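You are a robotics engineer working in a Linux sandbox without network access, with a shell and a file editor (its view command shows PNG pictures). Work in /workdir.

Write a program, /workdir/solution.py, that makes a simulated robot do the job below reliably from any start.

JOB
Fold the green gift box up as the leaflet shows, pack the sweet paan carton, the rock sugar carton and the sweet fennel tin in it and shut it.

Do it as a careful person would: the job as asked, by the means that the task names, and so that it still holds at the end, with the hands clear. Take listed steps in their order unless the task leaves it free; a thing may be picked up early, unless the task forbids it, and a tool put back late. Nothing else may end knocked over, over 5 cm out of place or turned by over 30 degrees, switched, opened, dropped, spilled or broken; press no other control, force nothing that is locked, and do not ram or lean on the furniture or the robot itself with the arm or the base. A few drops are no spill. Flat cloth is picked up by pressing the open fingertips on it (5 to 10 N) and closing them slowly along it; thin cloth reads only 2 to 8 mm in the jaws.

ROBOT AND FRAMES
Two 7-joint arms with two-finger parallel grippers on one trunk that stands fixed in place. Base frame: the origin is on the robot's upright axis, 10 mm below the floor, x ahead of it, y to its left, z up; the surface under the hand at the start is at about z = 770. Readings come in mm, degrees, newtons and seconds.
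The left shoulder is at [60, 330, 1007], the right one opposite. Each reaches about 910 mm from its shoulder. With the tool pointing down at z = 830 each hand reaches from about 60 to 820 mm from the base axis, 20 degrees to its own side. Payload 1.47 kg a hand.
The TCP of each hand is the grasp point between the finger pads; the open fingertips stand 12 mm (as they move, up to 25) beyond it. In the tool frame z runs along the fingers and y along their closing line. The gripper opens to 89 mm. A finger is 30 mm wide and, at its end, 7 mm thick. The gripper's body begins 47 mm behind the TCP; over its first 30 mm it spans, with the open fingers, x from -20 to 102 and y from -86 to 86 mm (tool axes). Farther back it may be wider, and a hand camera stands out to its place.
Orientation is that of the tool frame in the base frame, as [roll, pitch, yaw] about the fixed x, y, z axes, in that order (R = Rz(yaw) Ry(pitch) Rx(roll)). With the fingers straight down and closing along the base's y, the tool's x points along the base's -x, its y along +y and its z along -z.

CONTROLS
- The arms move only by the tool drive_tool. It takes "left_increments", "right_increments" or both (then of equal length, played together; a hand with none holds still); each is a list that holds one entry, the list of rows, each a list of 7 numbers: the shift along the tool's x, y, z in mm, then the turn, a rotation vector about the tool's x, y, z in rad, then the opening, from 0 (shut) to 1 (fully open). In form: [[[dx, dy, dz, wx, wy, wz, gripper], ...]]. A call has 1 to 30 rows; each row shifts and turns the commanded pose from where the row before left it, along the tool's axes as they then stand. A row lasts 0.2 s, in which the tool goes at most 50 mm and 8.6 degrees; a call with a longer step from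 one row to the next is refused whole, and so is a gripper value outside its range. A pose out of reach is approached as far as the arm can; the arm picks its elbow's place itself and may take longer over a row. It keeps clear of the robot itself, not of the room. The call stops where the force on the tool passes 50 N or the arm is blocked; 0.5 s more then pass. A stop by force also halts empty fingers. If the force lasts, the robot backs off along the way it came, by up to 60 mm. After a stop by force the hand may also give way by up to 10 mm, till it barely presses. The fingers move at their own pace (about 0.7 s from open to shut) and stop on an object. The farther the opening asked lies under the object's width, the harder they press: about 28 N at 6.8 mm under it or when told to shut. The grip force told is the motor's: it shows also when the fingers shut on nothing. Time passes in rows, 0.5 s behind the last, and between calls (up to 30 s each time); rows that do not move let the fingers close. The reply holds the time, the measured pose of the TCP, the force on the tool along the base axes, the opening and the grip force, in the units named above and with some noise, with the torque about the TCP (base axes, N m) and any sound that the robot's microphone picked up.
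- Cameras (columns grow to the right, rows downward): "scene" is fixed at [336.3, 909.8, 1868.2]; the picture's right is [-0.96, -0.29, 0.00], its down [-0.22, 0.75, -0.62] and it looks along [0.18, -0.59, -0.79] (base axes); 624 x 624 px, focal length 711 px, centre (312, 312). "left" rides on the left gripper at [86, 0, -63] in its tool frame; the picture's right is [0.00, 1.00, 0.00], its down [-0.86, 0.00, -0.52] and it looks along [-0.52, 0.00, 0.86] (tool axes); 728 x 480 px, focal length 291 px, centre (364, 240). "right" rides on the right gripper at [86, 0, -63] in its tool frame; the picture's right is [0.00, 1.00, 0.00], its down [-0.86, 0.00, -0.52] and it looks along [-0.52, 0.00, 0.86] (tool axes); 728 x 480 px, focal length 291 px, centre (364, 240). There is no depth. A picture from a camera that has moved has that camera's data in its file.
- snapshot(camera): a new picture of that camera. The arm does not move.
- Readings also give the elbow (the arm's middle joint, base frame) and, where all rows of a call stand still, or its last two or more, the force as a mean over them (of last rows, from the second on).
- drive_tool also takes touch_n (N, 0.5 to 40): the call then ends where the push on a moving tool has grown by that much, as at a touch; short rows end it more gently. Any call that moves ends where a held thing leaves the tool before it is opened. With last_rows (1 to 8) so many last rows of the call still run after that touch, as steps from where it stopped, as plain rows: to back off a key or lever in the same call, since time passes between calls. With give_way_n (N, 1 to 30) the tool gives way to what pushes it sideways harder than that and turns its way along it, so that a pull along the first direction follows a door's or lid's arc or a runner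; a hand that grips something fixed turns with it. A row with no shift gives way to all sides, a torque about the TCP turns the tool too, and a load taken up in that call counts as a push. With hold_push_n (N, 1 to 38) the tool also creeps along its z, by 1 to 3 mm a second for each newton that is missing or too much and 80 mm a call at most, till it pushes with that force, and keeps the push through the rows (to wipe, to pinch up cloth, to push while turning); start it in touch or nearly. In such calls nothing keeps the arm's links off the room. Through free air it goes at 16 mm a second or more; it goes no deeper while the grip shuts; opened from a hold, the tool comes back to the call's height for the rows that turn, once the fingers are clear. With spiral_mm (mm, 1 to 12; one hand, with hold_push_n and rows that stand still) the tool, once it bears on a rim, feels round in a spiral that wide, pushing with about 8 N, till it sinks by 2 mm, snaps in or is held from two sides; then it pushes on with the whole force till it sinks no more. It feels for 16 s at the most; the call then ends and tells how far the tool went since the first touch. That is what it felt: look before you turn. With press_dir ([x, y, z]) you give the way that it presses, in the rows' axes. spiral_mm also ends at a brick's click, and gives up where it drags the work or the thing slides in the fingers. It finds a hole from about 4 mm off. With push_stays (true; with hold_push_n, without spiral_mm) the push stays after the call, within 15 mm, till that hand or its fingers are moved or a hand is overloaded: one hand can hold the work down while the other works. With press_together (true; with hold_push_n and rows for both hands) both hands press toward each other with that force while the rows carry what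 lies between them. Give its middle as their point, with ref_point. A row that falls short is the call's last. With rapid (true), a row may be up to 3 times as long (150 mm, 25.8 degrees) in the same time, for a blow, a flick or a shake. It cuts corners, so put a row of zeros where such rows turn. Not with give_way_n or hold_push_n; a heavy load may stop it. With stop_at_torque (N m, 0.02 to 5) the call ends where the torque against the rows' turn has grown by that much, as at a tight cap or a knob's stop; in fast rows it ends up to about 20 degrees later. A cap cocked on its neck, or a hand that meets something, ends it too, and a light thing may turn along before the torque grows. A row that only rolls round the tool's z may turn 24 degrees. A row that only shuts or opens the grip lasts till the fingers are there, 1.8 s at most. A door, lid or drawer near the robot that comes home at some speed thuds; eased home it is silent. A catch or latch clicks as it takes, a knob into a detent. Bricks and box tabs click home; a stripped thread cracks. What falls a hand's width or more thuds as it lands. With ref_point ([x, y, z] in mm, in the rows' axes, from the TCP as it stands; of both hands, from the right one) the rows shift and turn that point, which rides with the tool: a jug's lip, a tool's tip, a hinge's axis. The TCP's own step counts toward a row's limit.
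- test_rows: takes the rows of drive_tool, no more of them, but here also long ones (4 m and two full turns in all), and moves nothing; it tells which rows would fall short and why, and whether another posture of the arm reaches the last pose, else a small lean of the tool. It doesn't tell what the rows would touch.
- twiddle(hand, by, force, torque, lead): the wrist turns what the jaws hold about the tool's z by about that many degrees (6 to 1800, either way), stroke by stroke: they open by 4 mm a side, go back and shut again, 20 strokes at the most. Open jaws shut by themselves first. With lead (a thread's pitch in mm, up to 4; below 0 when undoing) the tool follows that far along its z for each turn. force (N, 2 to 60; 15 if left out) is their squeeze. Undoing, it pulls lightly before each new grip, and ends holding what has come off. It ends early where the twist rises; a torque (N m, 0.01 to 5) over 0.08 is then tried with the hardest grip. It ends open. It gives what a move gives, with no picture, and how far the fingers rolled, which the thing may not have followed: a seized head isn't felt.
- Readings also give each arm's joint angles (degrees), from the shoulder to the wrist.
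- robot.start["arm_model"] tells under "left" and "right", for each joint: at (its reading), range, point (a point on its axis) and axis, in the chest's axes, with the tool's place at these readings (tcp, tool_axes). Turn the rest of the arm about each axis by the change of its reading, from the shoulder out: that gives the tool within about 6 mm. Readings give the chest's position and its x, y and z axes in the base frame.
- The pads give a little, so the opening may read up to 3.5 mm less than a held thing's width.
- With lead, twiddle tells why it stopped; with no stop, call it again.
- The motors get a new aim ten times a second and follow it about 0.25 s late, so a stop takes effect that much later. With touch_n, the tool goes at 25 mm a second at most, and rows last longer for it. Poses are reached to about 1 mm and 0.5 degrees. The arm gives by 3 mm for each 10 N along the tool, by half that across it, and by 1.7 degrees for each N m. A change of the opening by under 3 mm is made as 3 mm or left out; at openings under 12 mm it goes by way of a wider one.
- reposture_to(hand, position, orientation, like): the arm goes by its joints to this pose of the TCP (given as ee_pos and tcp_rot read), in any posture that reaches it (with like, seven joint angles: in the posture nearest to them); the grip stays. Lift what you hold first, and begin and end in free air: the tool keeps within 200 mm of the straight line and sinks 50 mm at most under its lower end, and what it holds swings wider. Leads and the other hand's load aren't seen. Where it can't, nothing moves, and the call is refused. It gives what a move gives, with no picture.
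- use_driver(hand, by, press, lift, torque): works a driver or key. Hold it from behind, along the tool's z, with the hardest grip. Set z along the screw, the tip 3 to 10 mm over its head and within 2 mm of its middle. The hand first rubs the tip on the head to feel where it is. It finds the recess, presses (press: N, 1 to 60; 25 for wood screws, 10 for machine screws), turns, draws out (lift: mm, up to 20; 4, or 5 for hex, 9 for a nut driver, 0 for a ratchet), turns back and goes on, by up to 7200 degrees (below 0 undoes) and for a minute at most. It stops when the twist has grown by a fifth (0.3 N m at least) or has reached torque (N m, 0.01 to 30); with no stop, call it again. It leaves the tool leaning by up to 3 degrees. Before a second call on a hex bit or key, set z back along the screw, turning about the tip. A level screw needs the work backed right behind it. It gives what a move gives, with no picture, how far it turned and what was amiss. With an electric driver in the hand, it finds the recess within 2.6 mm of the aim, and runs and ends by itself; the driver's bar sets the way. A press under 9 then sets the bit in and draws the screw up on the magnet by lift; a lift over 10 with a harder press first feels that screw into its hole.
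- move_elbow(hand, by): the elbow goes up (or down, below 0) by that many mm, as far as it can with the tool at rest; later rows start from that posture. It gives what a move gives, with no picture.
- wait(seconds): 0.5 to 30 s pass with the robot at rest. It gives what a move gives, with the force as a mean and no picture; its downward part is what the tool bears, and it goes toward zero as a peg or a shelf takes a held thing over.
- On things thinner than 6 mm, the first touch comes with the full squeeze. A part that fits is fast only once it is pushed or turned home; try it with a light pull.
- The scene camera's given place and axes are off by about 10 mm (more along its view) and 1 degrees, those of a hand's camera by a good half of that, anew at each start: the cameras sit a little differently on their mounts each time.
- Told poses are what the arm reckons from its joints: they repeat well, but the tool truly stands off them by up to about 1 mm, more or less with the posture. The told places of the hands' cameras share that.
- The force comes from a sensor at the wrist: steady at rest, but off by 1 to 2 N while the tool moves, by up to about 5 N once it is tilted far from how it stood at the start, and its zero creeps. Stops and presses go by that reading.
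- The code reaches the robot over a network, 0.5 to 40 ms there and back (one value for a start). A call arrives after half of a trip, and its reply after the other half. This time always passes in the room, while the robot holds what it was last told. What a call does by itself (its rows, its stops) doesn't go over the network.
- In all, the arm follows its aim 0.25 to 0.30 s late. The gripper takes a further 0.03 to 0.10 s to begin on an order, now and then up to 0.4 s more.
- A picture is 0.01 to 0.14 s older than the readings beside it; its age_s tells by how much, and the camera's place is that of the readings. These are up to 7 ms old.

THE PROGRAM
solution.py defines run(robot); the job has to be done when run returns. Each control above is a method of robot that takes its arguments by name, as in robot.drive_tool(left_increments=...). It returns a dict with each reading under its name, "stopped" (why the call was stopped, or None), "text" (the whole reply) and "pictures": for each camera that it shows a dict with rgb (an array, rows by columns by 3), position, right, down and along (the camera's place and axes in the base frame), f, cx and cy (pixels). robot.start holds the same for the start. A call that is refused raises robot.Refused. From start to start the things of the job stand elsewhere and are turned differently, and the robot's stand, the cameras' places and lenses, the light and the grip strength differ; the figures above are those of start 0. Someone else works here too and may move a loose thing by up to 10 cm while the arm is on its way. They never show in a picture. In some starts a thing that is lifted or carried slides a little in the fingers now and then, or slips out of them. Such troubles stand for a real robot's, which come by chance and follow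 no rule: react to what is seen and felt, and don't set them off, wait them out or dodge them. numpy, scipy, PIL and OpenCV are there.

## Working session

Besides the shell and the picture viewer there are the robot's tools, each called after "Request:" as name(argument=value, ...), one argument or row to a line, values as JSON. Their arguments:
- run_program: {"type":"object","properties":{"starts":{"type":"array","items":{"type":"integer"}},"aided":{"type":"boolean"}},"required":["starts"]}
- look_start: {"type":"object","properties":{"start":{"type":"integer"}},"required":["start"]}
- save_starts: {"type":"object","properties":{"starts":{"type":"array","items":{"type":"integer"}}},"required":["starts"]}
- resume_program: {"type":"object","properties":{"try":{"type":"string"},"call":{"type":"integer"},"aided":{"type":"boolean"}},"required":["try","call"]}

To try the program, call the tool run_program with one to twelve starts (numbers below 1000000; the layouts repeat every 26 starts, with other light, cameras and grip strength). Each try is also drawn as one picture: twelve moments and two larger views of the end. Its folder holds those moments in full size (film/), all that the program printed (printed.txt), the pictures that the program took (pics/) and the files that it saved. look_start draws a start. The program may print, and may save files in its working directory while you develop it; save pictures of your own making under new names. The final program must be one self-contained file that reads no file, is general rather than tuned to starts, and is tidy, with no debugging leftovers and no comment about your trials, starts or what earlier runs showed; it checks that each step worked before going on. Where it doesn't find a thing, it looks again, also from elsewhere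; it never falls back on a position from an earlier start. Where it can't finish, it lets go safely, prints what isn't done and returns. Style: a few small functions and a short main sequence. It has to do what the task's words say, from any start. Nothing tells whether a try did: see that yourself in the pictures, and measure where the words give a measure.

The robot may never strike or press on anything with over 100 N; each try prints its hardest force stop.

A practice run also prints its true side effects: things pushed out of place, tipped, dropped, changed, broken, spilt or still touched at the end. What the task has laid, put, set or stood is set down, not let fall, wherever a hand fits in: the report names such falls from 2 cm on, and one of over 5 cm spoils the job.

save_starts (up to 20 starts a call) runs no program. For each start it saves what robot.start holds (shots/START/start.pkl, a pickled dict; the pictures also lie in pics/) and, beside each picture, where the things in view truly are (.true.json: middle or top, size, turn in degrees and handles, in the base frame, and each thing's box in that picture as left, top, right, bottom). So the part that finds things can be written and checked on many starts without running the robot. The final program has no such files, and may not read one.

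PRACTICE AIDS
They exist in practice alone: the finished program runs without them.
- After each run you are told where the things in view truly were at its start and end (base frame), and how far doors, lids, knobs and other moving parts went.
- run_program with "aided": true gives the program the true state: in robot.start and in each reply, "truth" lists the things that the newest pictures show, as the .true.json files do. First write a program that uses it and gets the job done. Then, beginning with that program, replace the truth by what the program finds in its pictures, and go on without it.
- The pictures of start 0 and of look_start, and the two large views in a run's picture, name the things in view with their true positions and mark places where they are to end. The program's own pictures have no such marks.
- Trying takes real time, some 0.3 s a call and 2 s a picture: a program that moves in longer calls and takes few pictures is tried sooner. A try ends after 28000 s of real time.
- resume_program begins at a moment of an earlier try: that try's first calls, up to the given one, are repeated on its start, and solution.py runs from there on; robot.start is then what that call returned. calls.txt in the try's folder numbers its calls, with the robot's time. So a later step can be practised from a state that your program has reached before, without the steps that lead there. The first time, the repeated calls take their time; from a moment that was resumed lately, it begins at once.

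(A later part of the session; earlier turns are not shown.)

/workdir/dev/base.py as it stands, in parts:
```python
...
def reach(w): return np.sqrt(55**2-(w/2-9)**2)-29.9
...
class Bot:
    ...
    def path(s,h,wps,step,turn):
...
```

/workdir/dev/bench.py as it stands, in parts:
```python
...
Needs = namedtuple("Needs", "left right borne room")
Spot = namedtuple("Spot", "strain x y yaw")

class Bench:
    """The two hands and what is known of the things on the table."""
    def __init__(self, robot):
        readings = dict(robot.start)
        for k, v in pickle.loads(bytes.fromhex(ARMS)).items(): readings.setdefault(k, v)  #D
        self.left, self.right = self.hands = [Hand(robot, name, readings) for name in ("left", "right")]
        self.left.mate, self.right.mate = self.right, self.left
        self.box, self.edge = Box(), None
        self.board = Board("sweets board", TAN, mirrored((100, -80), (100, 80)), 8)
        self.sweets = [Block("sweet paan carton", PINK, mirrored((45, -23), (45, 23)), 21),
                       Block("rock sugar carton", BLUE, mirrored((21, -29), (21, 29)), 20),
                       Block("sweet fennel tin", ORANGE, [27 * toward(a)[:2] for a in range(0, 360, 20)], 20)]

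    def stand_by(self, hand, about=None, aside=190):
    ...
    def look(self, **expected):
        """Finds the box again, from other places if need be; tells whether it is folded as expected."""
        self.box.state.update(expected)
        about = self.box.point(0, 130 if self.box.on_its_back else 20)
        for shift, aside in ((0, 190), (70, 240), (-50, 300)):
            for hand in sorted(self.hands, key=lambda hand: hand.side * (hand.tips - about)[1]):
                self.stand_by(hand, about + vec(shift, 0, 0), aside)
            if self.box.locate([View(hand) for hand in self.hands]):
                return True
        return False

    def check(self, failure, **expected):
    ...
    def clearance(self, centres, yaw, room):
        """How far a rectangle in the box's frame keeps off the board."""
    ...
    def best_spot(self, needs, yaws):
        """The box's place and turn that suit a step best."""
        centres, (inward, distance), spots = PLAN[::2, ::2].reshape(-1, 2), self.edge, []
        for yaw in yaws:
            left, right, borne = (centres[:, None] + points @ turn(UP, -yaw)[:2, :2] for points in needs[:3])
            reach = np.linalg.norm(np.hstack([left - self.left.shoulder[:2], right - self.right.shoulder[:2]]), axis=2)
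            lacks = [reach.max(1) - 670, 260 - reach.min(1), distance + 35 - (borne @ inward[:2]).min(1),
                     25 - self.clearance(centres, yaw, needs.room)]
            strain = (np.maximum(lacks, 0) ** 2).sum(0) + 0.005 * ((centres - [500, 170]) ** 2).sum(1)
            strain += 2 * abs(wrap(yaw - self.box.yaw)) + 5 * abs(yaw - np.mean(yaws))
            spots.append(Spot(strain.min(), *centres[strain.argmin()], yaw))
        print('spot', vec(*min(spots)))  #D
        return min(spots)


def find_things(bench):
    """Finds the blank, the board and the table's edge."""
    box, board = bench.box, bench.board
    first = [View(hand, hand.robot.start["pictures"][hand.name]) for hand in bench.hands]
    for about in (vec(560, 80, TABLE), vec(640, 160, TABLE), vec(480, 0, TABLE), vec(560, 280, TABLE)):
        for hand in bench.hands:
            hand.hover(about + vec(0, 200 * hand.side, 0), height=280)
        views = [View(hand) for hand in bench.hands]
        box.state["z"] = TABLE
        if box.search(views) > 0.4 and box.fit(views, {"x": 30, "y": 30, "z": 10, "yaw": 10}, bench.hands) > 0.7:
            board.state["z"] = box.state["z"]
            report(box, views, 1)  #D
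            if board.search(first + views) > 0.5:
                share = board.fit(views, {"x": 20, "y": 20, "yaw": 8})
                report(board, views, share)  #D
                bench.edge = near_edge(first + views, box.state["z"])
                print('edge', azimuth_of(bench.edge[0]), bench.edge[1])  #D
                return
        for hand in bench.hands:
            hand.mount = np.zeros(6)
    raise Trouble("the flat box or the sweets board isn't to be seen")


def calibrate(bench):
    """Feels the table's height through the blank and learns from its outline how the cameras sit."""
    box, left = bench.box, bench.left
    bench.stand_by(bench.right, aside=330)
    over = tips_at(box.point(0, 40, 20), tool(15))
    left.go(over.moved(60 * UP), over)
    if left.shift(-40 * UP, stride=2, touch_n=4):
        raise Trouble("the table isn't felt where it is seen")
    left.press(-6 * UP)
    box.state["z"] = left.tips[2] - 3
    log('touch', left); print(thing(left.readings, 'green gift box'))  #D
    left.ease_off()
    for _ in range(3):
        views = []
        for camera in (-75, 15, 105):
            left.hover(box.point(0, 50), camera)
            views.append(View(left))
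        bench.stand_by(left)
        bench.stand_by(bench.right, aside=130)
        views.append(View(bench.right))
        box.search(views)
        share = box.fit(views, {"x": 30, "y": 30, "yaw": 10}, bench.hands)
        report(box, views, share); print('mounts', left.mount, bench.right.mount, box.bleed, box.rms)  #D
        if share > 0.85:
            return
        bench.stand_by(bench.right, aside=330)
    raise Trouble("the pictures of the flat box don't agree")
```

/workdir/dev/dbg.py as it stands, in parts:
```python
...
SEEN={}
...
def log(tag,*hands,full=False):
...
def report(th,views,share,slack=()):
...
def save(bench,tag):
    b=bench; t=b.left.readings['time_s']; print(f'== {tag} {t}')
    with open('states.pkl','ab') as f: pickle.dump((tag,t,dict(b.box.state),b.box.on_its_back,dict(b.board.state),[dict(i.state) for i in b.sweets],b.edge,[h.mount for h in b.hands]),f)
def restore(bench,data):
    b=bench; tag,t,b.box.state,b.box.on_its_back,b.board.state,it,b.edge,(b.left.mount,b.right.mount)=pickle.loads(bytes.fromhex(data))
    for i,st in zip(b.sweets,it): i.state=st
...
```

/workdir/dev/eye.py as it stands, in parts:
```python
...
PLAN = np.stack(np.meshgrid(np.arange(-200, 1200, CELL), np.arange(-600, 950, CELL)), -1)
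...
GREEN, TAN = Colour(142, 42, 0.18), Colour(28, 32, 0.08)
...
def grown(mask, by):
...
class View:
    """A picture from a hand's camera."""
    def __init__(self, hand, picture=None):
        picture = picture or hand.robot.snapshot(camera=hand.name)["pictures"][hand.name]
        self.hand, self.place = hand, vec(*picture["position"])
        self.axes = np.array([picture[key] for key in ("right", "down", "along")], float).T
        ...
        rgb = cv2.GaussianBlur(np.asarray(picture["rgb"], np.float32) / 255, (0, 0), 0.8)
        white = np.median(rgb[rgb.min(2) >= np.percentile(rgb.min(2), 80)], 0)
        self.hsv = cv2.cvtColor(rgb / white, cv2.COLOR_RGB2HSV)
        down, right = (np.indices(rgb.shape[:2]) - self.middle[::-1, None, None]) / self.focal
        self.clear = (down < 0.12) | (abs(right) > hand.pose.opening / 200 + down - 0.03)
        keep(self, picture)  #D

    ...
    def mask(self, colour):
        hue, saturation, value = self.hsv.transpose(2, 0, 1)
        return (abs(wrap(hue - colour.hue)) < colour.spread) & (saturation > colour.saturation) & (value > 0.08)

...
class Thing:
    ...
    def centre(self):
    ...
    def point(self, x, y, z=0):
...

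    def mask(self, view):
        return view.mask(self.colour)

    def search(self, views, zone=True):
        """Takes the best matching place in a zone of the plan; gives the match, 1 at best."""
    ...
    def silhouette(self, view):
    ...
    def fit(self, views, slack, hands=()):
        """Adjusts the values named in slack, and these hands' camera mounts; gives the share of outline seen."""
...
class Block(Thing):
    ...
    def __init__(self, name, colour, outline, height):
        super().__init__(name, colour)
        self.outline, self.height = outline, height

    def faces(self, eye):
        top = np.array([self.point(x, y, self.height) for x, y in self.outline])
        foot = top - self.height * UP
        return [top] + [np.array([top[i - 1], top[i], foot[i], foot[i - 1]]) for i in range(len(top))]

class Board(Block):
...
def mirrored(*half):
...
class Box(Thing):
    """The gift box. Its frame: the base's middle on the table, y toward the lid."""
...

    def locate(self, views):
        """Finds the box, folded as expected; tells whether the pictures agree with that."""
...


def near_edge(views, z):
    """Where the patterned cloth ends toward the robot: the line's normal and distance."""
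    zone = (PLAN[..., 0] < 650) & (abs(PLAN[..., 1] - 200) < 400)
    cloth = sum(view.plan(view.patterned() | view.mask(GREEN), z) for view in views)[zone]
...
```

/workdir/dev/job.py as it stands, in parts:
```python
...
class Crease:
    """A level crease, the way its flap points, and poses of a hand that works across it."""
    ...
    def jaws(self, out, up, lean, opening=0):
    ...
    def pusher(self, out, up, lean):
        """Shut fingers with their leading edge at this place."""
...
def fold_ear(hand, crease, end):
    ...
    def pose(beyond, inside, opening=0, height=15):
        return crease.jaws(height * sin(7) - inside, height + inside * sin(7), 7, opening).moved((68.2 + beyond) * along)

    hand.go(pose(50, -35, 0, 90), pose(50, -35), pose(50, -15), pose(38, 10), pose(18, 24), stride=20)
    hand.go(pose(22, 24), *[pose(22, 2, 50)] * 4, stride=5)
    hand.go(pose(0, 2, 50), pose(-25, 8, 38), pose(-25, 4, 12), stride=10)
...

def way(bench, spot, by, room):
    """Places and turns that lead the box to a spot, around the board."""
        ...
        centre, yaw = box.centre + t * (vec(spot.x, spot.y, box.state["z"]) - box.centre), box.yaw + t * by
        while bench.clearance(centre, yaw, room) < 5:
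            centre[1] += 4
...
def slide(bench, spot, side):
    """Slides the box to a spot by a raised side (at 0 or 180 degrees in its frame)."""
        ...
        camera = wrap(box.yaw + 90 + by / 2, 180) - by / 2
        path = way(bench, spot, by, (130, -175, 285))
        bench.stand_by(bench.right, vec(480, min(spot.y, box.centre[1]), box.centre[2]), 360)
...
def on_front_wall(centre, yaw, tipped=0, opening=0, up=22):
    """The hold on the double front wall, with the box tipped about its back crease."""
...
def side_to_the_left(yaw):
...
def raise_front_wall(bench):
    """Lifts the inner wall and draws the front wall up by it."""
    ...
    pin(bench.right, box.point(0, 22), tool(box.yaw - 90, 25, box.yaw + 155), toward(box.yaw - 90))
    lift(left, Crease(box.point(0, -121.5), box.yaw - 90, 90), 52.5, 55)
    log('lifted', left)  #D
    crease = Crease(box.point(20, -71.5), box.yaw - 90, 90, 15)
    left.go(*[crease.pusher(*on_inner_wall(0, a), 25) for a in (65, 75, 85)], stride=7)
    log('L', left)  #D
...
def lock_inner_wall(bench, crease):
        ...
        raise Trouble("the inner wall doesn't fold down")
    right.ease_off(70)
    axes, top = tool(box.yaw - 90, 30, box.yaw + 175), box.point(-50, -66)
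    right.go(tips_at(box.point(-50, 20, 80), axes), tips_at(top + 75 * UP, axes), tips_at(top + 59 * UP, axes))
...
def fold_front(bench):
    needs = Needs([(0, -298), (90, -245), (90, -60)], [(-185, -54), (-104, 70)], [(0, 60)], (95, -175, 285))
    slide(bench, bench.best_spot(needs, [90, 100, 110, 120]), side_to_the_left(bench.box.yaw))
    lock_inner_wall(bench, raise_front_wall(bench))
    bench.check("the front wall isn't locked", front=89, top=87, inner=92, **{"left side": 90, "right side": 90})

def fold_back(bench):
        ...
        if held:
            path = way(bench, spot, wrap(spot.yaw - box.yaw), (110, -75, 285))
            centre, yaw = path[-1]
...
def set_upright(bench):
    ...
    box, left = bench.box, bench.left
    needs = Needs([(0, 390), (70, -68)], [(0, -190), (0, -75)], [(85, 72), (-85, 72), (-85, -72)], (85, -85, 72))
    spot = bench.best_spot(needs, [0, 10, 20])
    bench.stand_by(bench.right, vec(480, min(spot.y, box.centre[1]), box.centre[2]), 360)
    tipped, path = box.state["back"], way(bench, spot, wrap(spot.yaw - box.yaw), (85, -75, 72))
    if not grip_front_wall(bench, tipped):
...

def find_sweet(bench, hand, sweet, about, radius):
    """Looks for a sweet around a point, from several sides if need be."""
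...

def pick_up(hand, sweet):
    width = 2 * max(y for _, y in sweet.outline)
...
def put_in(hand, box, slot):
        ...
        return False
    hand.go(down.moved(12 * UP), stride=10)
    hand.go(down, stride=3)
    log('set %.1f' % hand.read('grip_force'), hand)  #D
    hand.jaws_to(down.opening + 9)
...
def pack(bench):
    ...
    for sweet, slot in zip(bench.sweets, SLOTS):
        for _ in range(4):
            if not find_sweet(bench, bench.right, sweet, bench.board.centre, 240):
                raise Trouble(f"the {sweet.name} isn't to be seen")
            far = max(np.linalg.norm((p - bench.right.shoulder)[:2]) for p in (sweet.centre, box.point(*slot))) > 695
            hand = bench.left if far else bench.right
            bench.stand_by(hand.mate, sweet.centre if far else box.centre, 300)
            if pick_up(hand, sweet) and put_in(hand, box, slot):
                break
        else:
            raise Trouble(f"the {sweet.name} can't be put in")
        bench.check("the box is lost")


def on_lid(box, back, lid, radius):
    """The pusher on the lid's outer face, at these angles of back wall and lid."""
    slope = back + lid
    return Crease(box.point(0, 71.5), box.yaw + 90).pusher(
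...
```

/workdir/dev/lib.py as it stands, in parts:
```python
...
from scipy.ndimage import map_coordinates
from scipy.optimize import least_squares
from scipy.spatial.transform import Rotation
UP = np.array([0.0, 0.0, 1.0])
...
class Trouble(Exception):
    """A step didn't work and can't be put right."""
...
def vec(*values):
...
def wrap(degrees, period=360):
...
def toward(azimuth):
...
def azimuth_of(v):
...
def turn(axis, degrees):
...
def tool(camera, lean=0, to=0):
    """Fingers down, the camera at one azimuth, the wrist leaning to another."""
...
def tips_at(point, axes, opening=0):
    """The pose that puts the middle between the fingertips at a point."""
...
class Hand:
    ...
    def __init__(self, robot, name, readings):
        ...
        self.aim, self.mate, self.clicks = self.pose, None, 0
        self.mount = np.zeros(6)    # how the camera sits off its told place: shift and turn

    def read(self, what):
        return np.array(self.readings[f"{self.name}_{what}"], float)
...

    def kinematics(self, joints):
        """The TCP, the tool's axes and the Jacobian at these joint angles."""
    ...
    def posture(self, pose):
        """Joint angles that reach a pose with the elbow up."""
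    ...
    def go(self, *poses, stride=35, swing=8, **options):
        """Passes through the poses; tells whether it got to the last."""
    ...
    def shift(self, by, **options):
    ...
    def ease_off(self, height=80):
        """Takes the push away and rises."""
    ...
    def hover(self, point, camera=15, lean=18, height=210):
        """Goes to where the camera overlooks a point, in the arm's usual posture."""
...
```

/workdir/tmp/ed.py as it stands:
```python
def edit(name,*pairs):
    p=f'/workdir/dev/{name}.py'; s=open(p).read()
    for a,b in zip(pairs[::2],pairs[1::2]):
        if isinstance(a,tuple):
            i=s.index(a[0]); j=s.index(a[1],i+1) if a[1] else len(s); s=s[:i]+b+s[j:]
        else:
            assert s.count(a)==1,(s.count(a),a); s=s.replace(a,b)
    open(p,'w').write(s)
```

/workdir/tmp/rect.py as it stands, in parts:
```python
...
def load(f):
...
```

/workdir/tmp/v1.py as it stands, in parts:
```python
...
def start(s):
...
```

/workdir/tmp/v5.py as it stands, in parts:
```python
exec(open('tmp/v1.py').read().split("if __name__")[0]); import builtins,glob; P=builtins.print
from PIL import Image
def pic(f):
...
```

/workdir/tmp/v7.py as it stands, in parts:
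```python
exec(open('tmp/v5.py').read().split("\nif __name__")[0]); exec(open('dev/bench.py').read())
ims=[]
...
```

View /workdir/tmp/m.jpg

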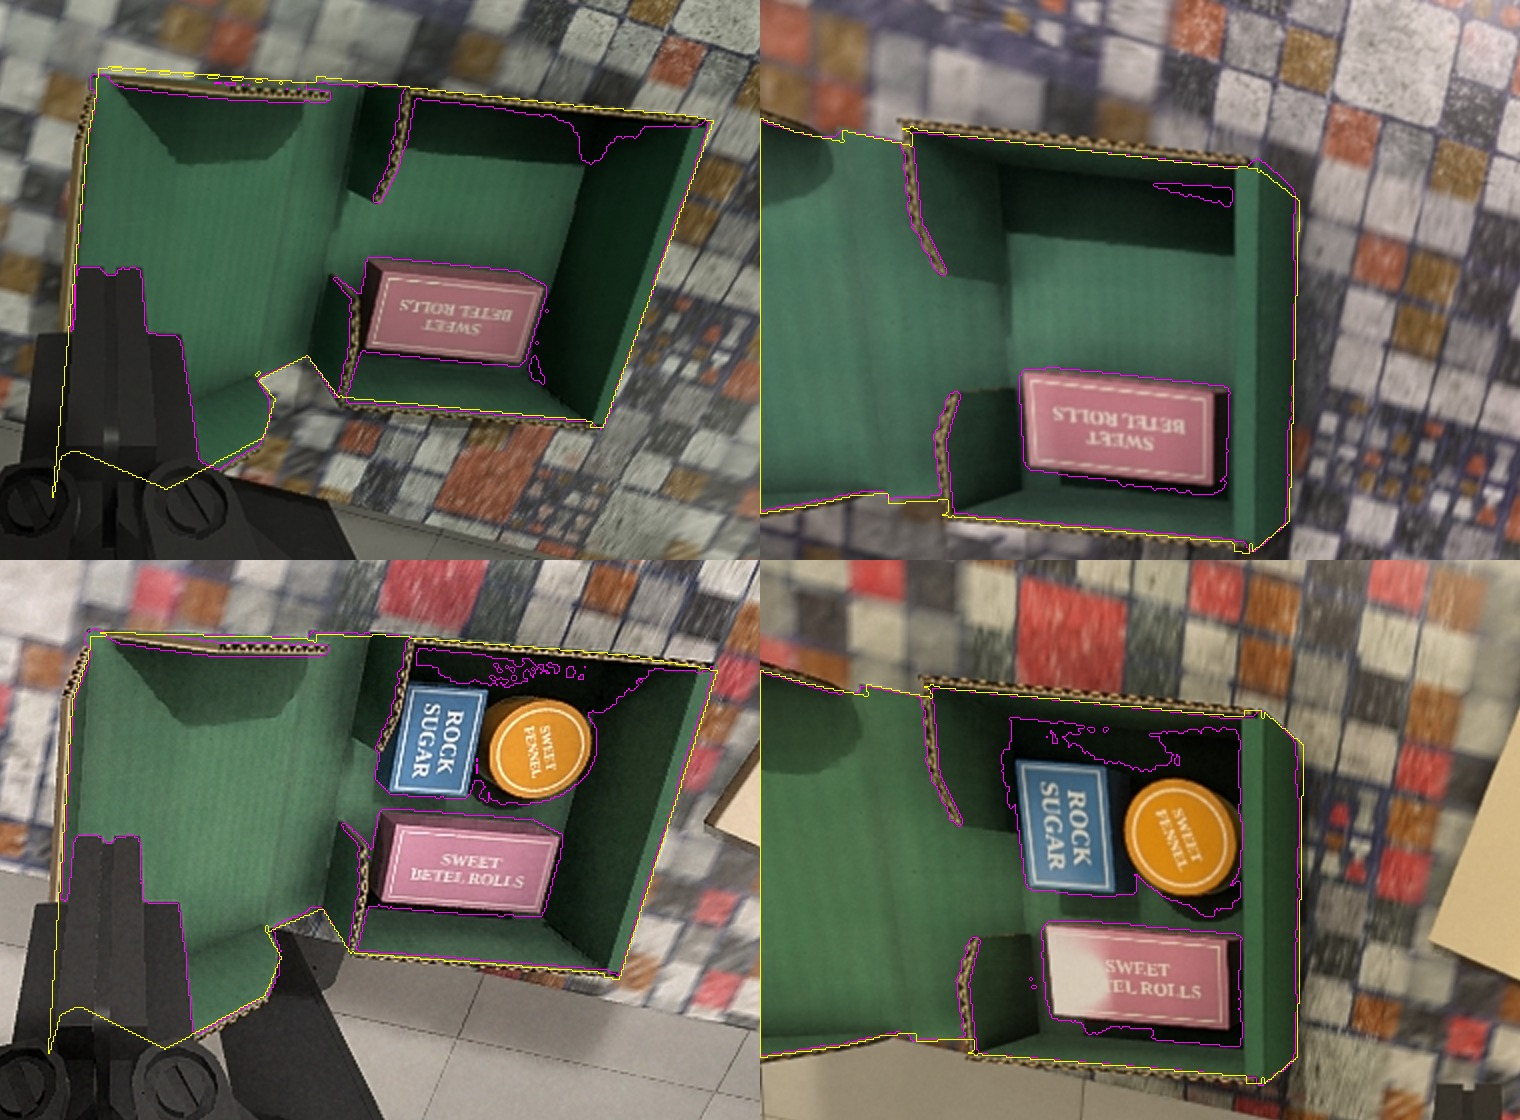

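```bash
cd /workdir/tmp && python3 - <<'E'
from ed import edit
edit('lib','from scipy.optimize import least_squares','from scipy.optimize import least_squares, minimize',
'''        self.mount = np.zeros(6)    # how the camera sits off its told place: shift and turn
''','''        self.mount = np.zeros(6)    # how the camera sits off its told place: shift and turn
        self.white = None           # the camera's colour cast
''',
'''    def kinematics(self, joints):''','''    def span(self, *points):
        return max(np.linalg.norm((point - self.shoulder)[:2]) for point in points)

    def kinematics(self, joints):''')
edit('eye','''        white = np.median(rgb[rgb.min(2) >= np.percentile(rgb.min(2), 80)], 0)
        self.hsv = cv2.cvtColor(rgb / white, cv2.COLOR_RGB2HSV)
''','''        if hand.white is None:
            hand.white = np.median(rgb[rgb.min(2) >= np.percentile(rgb.min(2), 80)], 0)
        self.hsv = cv2.cvtColor(rgb / hand.white, cv2.COLOR_RGB2HSV)
''','(value > 0.08)','(value > 0.06)',
'''        self.outline, self.height = outline, height

''','''        self.outline, self.height = outline, height

    def mask(self, view):
        return 1 - grown(1 - grown(cv2.medianBlur(view.mask(self.colour).astype(np.uint8), 3), 3), 3)

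''',
('''    def locate(self, views):''','\n\ndef near_edge'),'''    def home_in(self, views):
        """Shifts and turns the box till it covers most of the green in the pictures."""
        greens = [(2.0 * self.mask(view) - 1) * view.clear for view in views]

        def mismatch(values):
            self.state.update(zip(("x", "y", "yaw"), values))
            return -sum(green[self.silhouette(view) > 0].sum() for green, view in zip(greens, views))

        corners = vec(*self.centre[:2], self.yaw) + np.vstack([np.zeros(3), np.diag([50, 50, 15])])
        mismatch(minimize(mismatch, corners[0], method="Nelder-Mead",
                          options={"initial_simplex": corners, "maxfev": 90}).x)

    def locate(self, views):
        """Finds the box, folded as expected; tells whether the pictures agree with that."""
        expected = dict(self.state)
        slack = {name: 4 for name in self.PANELS if self.state[name] > 10 or name in ("back", "lid")}
        for moved in (False, True):
            if moved:
                self.home_in(views)
            share = self.fit(views, {"x": 20, "y": 20, "yaw": 8, **slack})
            report(self, views, share, slack)  #D
            if share > (0.5 if moved else 0.65) and max(map(self.sticks_out, views)) < 400:
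                return True
            self.state.update(expected)
        return False
''')
edit('bench','"strain x y yaw")','"strain x y yaw room")',
'self.box, self.edge = Box(), None','self.box, self.edge, self.views = Box(), None, []',
'''            if self.box.locate([View(hand) for hand in self.hands]):''','''            self.views = [View(hand) for hand in self.hands]
            if self.box.locate(self.views):''',
('''            lacks = [reach.max(1)''','        return min(spots)'),'''            lacks = [reach.max(1) - 670, 260 - reach.min(1), 4 * (distance + 28 - (borne @ inward[:2]).min(1)),
                     4 * (22 - self.clearance(centres, yaw, needs.room)), self.board.centre[1] + 80 - centres[:, 1]]
            strain = (np.maximum(lacks, 0) ** 2).sum(0) + 0.005 * ((centres - [500, 170]) ** 2).sum(1)
            strain += 2 * abs(wrap(yaw - self.box.yaw)) + 5 * abs(yaw - np.mean(yaws))
            spots.append(Spot(strain.min(), *centres[strain.argmin()], yaw, needs.room))
            SEEN[strain.min()] = np.array(lacks)[:4, strain.argmin()] / [1, 1, 4, 4]  #D
        print('spot', vec(*min(spots)[:4]), SEEN[min(spots).strain])  #D
''','PLAN[::2, ::2].reshape','PLAN.reshape',
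'''    first = [View(hand, hand.robot.start["pictures"][hand.name]) for hand in bench.hands]
''','',
'''            if board.search(first + views) > 0.5:''','''            if board.search(views + [View(hand, hand.robot.start["pictures"][hand.name]) for hand in bench.hands]) > 0.5:''',
'near_edge(first + views,','near_edge(views,')
edit('job','def way(bench, spot, by, room):','def way(bench, spot, by):','clearance(centre, yaw, room) < 5','clearance(centre, yaw, spot.room) < 10',
'way(bench, spot, by, (130, -175, 285))','way(bench, spot, by)','wrap(spot.yaw - box.yaw), (110, -75, 285))','wrap(spot.yaw - box.yaw))',
'wrap(spot.yaw - box.yaw), (85, -75, 72))','wrap(spot.yaw - box.yaw))',
'box.point(0, -121.5), box.yaw - 90, 90)','box.point(9, -121.5), box.yaw - 90, 90)',
'''    crease = Crease(box.point(20, -71.5), box.yaw - 90, 90, 15)
    left.go(*[crease.pusher(*on_inner''','''    crease = Crease(box.point(12, -71.5), box.yaw - 90, 90, 15)
    left.go(*[crease.pusher(*on_inner''',
('''    return crease


def lock_inner_wall''','''    right.ease_off(70)'''),'''

def roll_inner_wall(box, left):
    """Rolls the inner wall down over the ears, between the jaws."""
    crease = Crease(box.point(20, -71.5), box.yaw - 90, 90, 15)

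    def astride(inner, outer, height):
        return crease.jaws((inner + outer) / 2, height, 0, outer - inner)

    left.go(*[astride(*p) for p in ((-26, 16, 64), (-31, 16, 54), (-31, 12, 46), (-29, 10, 38), (-25, 8, 29))], stride=3)
    log('rolled', left, left.mate)  #D
    left.go(*[astride(-22, 8, 13)] * 4, stride=2)
    log('deep', left)  #D
    for _ in range(3):
        left.go(*[astride(-15, 2, 13)] * 3)
        left.go(*[astride(-5, -5, 13)] * 4)
        log('shut', left)  #D
        if 6 < left.pose.opening < 12:
            return
    raise Trouble("the inner wall doesn't fold down")


def press_tabs_home(box, left, right):
    """The right hand presses on the wall's top while the left jaws guide the inner wall."""
''',
'tool(box.yaw - 90, 30, box.yaw + 175)','tool(box.yaw - 90, 30, box.yaw + 168)',
('''    needs = Needs([(0, -298)''','''    bench.check("the front wall'''),'''    needs = Needs([(9, -298), (82, -245), (90, -60)], [(-183, -38), (-104, 70)], [(0, 62)], (115, -175, 285))
    slide(bench, bench.best_spot(needs, [85, 95, 105, 115, 125, 135]), side_to_the_left(bench.box.yaw))
    raise_front_wall(bench)
    roll_inner_wall(bench.box, bench.left)
    press_tabs_home(bench.box, *bench.hands)
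''',
'[(0, -190), (0, -75)], [(85, 72), (-85, 72), (-85, -72)], (85, -85, 72))','[(0, -190), (0, -75), (30, 15)], [(-65, 55), (-65, -55)], (85, -85, 72))',
('''def find_sweet(''','def pick_up'),'''def find_sweet(bench, sweet):
    """Looks for a sweet on and around the board, from several sides if need be."""
    about, level = bench.board.centre, bench.box.state["z"]
    for camera, height, radius in ((15, 150, 130), (70, 150, 230), (-40, 220, 400)):
        bench.right.hover(about, camera, 0, height)
        views = [View(bench.right)]
        sweet.state["z"] = level + 8
        match = sweet.search(views, np.linalg.norm(PLAN - about[:2], axis=2) < radius)
        sweet.state["z"] = level + 8 * bench.board.holds(sweet, 100, 80)
        share = sweet.fit(views, {"x": 15, "y": 15, "yaw": 8})
        print(f'match {match:.2f}', camera, end=' '); report(sweet, views, share)  #D
        if match > 0.65 and share > 0.7:
            return
    raise Trouble(f"the {sweet.name} isn't to be seen")


def is_packed(bench, sweet):
    zone = np.linalg.norm(PLAN - bench.box.centre[:2], axis=2) < 100
    sweet.state["z"] = bench.box.state["z"] + 3
    print('inside', [round(sweet.search([view], zone), 2) for view in bench.views])  #D
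    return any(sweet.search([view], zone) > 0.5 and bench.box.holds(sweet, 70, 60) for view in bench.views)


''',
'''    hand.go(down.moved(12 * UP), stride=10)
    hand.go(down, stride=3)
''','''    hand.go(down.moved(48 * UP), stride=10)
    if hand.go(down.moved(8 * UP), stride=4, touch_n=6):
        hand.go(down, stride=2, touch_n=5)
''',
('''        for _ in range(4):
            if not find_sweet''','\n\ndef on_lid'),'''        for _ in range(4):
            find_sweet(bench, sweet)
            hand = min(bench.right, bench.left, key=lambda hand: max(695, hand.span(sweet.centre, box.point(*slot))))
            if hand is bench.left:
                bench.stand_by(bench.right, sweet.centre, 300)
            else:
                bench.stand_by(bench.left, aside=300)
            if not (pick_up(hand, sweet) and put_in(hand, box, slot)):
                hand.shift(40 * UP)
            bench.check("the box is lost")
            if is_packed(bench, sweet):
                break
        else:
            raise Trouble(f"the {sweet.name} can't be put in")
''')
edit('eye','''    def mask(self, view):
        return view.mask(self.colour)
''','''    def holds(self, other, half_length, half_width):
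        return np.all(abs((other.centre - self.centre) @ turn(UP, self.yaw))[:2] < (half_length, half_width))

    def mask(self, view):
        return view.mask(self.colour)
''')
edit('dbg','[h.mount for h in b.hands]),f)','[h.mount for h in b.hands],[h.white for h in b.hands]),f)',
'(b.left.mount,b.right.mount)=pickle.loads(bytes.fromhex(data))','(b.left.mount,b.right.mount),*w=pickle.loads(bytes.fromhex(data))\n    if w: b.left.white,b.right.white=w[0]')
E
cd .. && ./mk && cat > tmp/p1.py <<'E'
exec(open('tmp/v5.py').read().split("\nif __name__")[0]); exec(open('dev/bench.py').read()); exec(open('dev/job.py').read())
import os
class Got(Exception): pass
def print(*a,**k): pass
if not os.path.exists('tmp/lay.pkl'):
    L=[]
    for s in range(26):
        r,hs,vs,T=start(s); t=T['green gift box']; z=t['centre'][2]-1.5
        bd=Board('b',TAN,mirrored((100,-80),(100,80)),8); bd.state['z']=z; bd.search(vs); tb=T.get('sweets board')
        if tb: bd.state.update(x=tb['centre'][0],y=tb['centre'][1],yaw=tb['yaw'])
        n,d=near_edge(vs,z); L.append((t,bd.state,(n,d+18),[T[k]['centre'] for k in T if 'carton' in k or 'fennel tin' in k]))
    pickle.dump(L,open('tmp/lay.pkl','wb'))
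L=pickle.load(open('tmp/lay.pkl','rb')); r=start(0)[0]
def stop(bench,spot,*a): raise Got(spot)
drag=slide=way=stop; Bench.stand_by=lambda *a,**k:None
for s,(t,bd,edge,its) in enumerate(L):
    b=Bench(r); b.board.state=bd; b.edge=edge; b.box.state.update(x=t['centre'][0],y=t['centre'][1],z=bd['z'],yaw=t['yaw']); o=f"{s:2} e{edge[1]}/{azimuth_of(edge[0]):.0f} "
    for st in (turn_lengthwise,fold_first_side,fold_second_side,fold_front,fold_back,set_upright):
        try: st(b)
        except Got as g:
            sp=g.args[0]; l=SEEN[sp.strain]; b.box.state.update(x=sp.x,y=sp.y,yaw=sp.yaw)
            o+=f"|{'X' if st is turn_lengthwise else ''}{sp.x:.0f},{sp.y:.0f},{wrap(sp.yaw):.0f} "+''.join(f'{c}{v:.0f}' for c,v in zip('RNEB',l) if v>6)
            if st is turn_lengthwise: a=wrap(sp.yaw-75,180)+75; b.box.state['yaw']+=(45 if a<75 else 115)-a
    P(o, [round(min(h.span(vec(*i),b.box.point(30,33)) for h in b.hands)) for i in its])
E
python3 tmp/p1.py
```

```text
Traceback (most recent call last):
  File "/workdir/tmp/p1.py", line 19, in <module>
    try: st(b)
         ~~^^^
  File "<string>", line 338, in fold_back
  File "<string>", line 191, in grip_front_wall
  File "<string>", line 163, in go
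AttributeError: 'Rb' object has no attribute 'drive_tool'
```

```bash
cd /workdir && sed -i 's/^drag=slide=way=stop;/grip_front_wall=lambda *a:True; drag=slide=way=stop;/' tmp/p1.py && time python3 tmp/p1.py
```

```text
 0 e318/-4 |508,188,59 |468,152,105 |440,168,105 |612,184,50 |480,148,10  [578, 652, 678]
 1 e398/2 |492,192,-68 |448,176,-75 |480,172,125 |684,176,60 |496,136,10  [682, 682, 608]
 2 e338/0 |X540,260,-177 |500,168,-135 |468,152,-75 |464,176,115 |612,184,50 |480,148,10  [680, 680, 620]
 3 e323/-4 |508,180,-113 |468,152,-75 |464,176,115 |616,176,50 |480,148,10  [680, 680, 680]
 4 e338/-2 |520,216,-111 |468,152,-75 |464,176,115 |620,172,50 |480,148,10  [636, 680, 680]
 5 e373/-6 |516,160,-53 |468,152,-75 |488,160,125 |700,144,60 |496,136,10  [682, 682, 682]
 6 e418/-2 |500,172,29 |508,84,105 |500,136,125 R9|724,164,60 |528,104,10  [681, 681, 681]
 7 e243/-12 |500,168,58 |460,164,105 |440,168,105 |600,204,50 |480,148,10  [641, 559, 574]
 8 e328/-6 |496,168,28 |468,152,105 |440,168,105 |672,204,60 |480,148,10  [680, 673, 623]
 9 e403/-2 |X612,228,-2 R21|504,176,45 |496,104,105 |488,160,125 |708,140,60 |512,120,10  [681, 681, 681]
10 e433/0 |X636,256,4 R37|504,168,45 |524,144,90 |504,80,135 |728,160,60 |536,92,10  [679, 679, 679]
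11 e313/-2 |544,284,-128 |376,296,-90 |428,288,115 |672,204,60 |416,236,0 R28 [538, 454, 492]
12 e363/2 |X564,216,6 |508,220,45 |460,160,105 |444,212,105 |628,188,50 |480,148,10  [680, 680, 599]
13 e318/4 |524,288,-68 |384,248,-75 |448,260,115 |672,204,60 |420,196,10  [523, 598, 533]
14 e398/4 |480,192,50 |484,192,90 |468,236,115 |672,204,60 |488,140,10  [676, 680, 680]
15 e358/2 |X552,208,-173 |500,168,-135 |468,152,-75 |464,176,115 |624,168,50 |480,148,10  [680, 680, 680]
16 e293/-8 |532,308,-102 |396,240,-75 |460,212,115 |696,260,70 R27N12|444,160,10  [660, 591, 564]
17 e318/-2 |500,168,75 |468,152,105 |440,168,105 |600,204,50 |480,148,10  [680, 623, 660]
18 e413/16 |536,252,56 |476,204,90 |464,204,115 |672,204,60 |492,144,10  [623, 645, 685]
19 e378/0 |500,168,41 |468,152,105 |464,176,115 |676,196,60 |480,148,10  [675, 680, 680]
20 e398/6 |488,232,-87 |448,180,-75 |464,220,115 |656,236,60 R16|484,144,10  [692, 689, 629]
21 e313/-4 |500,168,-103 |468,152,-75 |464,176,115 |608,192,50 |480,148,10  [604, 664, 680]
22 e398/2 |500,168,-94 |468,152,-75 |488,160,125 |684,168,60 |496,136,10  [682, 671, 682]
23 e393/2 |448,404,29 |412,328,-90 |468,320,105 R28|692,308,70 R64|476,268,0 R88 [578, 556, 461]
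24 e393/6 |500,168,-66 |468,152,-75 |464,176,115 |672,204,60 |480,148,10  [680, 680, 680]
25 e393/6 |480,188,34 |468,152,105 |464,176,115 |672,204,60 |480,148,10  [680, 680, 631]
real	1m10.322s
user	0m58.642s
sys	0m11.204s
```

```bash
cd /workdir/tmp && python3 - <<'E'
from ed import edit
edit('job','(135, -75, 295))','(126, 25, 295))','needs, [50, 60, 70])','needs, [45, 55, 65, 75])',
'''            left.go(*[on_front_wall(*place, max(0, 5 * i - 30)) for i, place in enumerate(path)], stride=15, swing=4)
''','''            left.go(*[on_front_wall(box.centre, box.yaw, a) for a in range(5, 40, 5)],
                    *[on_front_wall(*place, 40) for place in path], stride=15, swing=5)
''','np.linspace(25, 90, 12)','np.linspace(45, 90, 9)')
edit('bench','PLAN.reshape','PLAN[125:275, 125:260].reshape')
E
cd .. && ./mk && python3 tmp/p1.py | grep -E "R[0-9]|N[0-9]|E[0-9]|B[0-9]"
```

```text
 6 e418/-2 |500,172,29 |508,84,105 |500,136,125 R9|712,152,55 |528,104,10  [681, 681, 681]
 9 e403/-2 |X612,228,-2 R21|504,176,45 |496,104,105 |488,160,125 |696,144,55 |512,120,10  [681, 681, 681]
10 e433/0 |X636,256,4 R37|504,168,45 |524,144,90 |504,80,135 |716,152,55 |536,92,10  [679, 679, 679]
11 e313/-2 |544,284,-128 |376,296,-90 |428,288,115 |636,208,55 |416,236,0 R28 [538, 454, 492]
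23 e393/2 |448,404,29 |412,328,-90 |468,320,105 R28|684,276,65 R48|476,268,0 R88 [578, 556, 461]
```

```bash
cd /workdir && cat > tmp/p2.py <<'E'
exec(open('tmp/p1.py').read().split("for s,(t,bd")[0])
t,bd,edge,its=L[23]; b=Bench(r); b.board.state=bd; b.edge=edge; P([b.board.point(x,y)[:2] for x in (-100,100) for y in (-80,80)],its,b.right.shoulder)
for yaw in (35,45,55,65,75,85):
    b.box.state.update(yaw=yaw)
    sp=b.best_spot(Needs([(248, 200), (0, 425), (70, 50)], [(-136, 145), (-248, 200), (-103, 200)],[(125, 200), (-125, 215), (-15, 300)], (126, 25, 295)),[yaw])
    b.box.state.update(x=sp.x,y=sp.y); P(vec(*sp[:4]),SEEN[sp.strain],b.box.point(-117,200))
h=b.right
for d in range(700,730,4):
    w=h.shoulder+d*toward(55); w[2]=770; p=tips_at(w,tool(-35)); P(d,np.linalg.norm(h.kinematics(h.posture(p))[0]-p.place).round(1),h.posture(p))
P(h.model['range'])
E
python3 tmp/p2.py; grep -E "boa|^edge" runs/048_start23/printed.txt | head -2
```

```text
[array([628., 167.]), array([628.,   7.]), array([428., 167.]), array([428.,   7.])] [[564.0, 47.0, 778.0], [578.0, 129.0, 777.0], [470.0, 119.0, 777.0]] [  60. -330. 1007.]
[9106.8  628.   228.    35. ] [  88.5 -147.1    7.4    4.4] [417.4 324.7   0. ]
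[6038.9  660.   236.    45. ] [  72.6 -103.8   -8.8    6.2] [435.8 294.7   0. ]
[4263.4  656.   264.    55. ] [ 57.3 -45.    4.8   5.3] [425.1 282.9   0. ]
[2929.7  684.   276.    65. ] [48.3 -9.8  1.9  4.4] [453.3 254.5   0. ]
[2942.1  704.   296.    75. ] [47.2 14.5 -1.6  3.7] [480.5 234.8   0. ]
[3292.  712.  308.   85.] [44.9 30.9 -1.7  0.2] [502.6 208.9   0. ]
700 0.0 [55.  59.7  0.  54.2 -0.  66.1 90. ]
704 0.0 [55.  61.2  0.  51.5 -0.  67.3 90. ]
708 0.0 [55.  62.9  0.  48.4 -0.  68.7 90. ]
712 0.0 [55.  64.8  0.  45.  -0.  70.2 90. ]
716 0.0 [55.  67.   0.  40.9 -0.  72.1 90. ]
720 0.0 [55.  69.9  0.  35.6 -0.  74.5 90. ]
724 0.0 [55.  76.4  0.  23.6 -0.  79.9 90. ]
728 3.3 [55.  74.7  0.  27.  -0.  78.1 90. ]
[[-175.  175.]
 [-116.  118.]
 [-175.  175.]
 [  -3.  181.]
 [-175.  175.]
 [ -95.  178.]
 [-175.  175.]]
10s SEE sweets boa 0.87  [534.9  88.9 762.9] 179.8 err[6.9 1.9] -0.2 | 
edge 2.0 380
```

```bash
cd /workdir/tmp && python3 - <<'E'
from ed import edit
edit('job','(126, 25, 295))','[(83, 25, 295), (126, 135, 250)])','(140, -175, 285))','[(140, -175, 285)])','(130, -185, 300))','[(130, -185, 300)])',
'(115, -175, 285))','[(90, -175, 290), (115, 135, 250)])','(85, -85, 72))','[(85, -85, 72)])')
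edit('bench','return np.max([abs(x) - room[0], room[1] - y, y - room[2]], 0).min(-1)','return np.min([np.max([abs(x) - half, front - y, y - back], 0) for half, front, back in room], (0, -1))',
'How far a rectangle in the box\'s frame keeps','How far rectangles in the box\'s frame keep','the rectangle (half width, front, back) that has to','the rectangles (half width, front, back) that have to')
E
cd .. && ./mk && python3 tmp/p1.py | grep -E "R[0-9]|N[0-9]|E[0-9]|B[0-9]"
```

```text
 6 e418/-2 |500,172,29 |508,84,105 |500,136,125 R9|712,152,55 |528,104,10  [681, 681, 681]
 9 e403/-2 |X612,228,-2 R21|504,176,45 |496,104,105 |488,160,125 |696,144,55 |512,120,10  [681, 681, 681]
10 e433/0 |X636,256,4 R37|504,168,45 |524,144,90 |504,80,135 |716,152,55 |536,92,10  [679, 679, 679]
11 e313/-2 |544,284,-128 |376,296,-90 |448,268,115 |636,208,55 |416,236,0 R28 [538, 454, 492]
23 e393/2 |448,404,29 |412,328,-90 |468,296,105 R25|688,252,65 R31|476,268,0 R88 [578, 556, 461]
```

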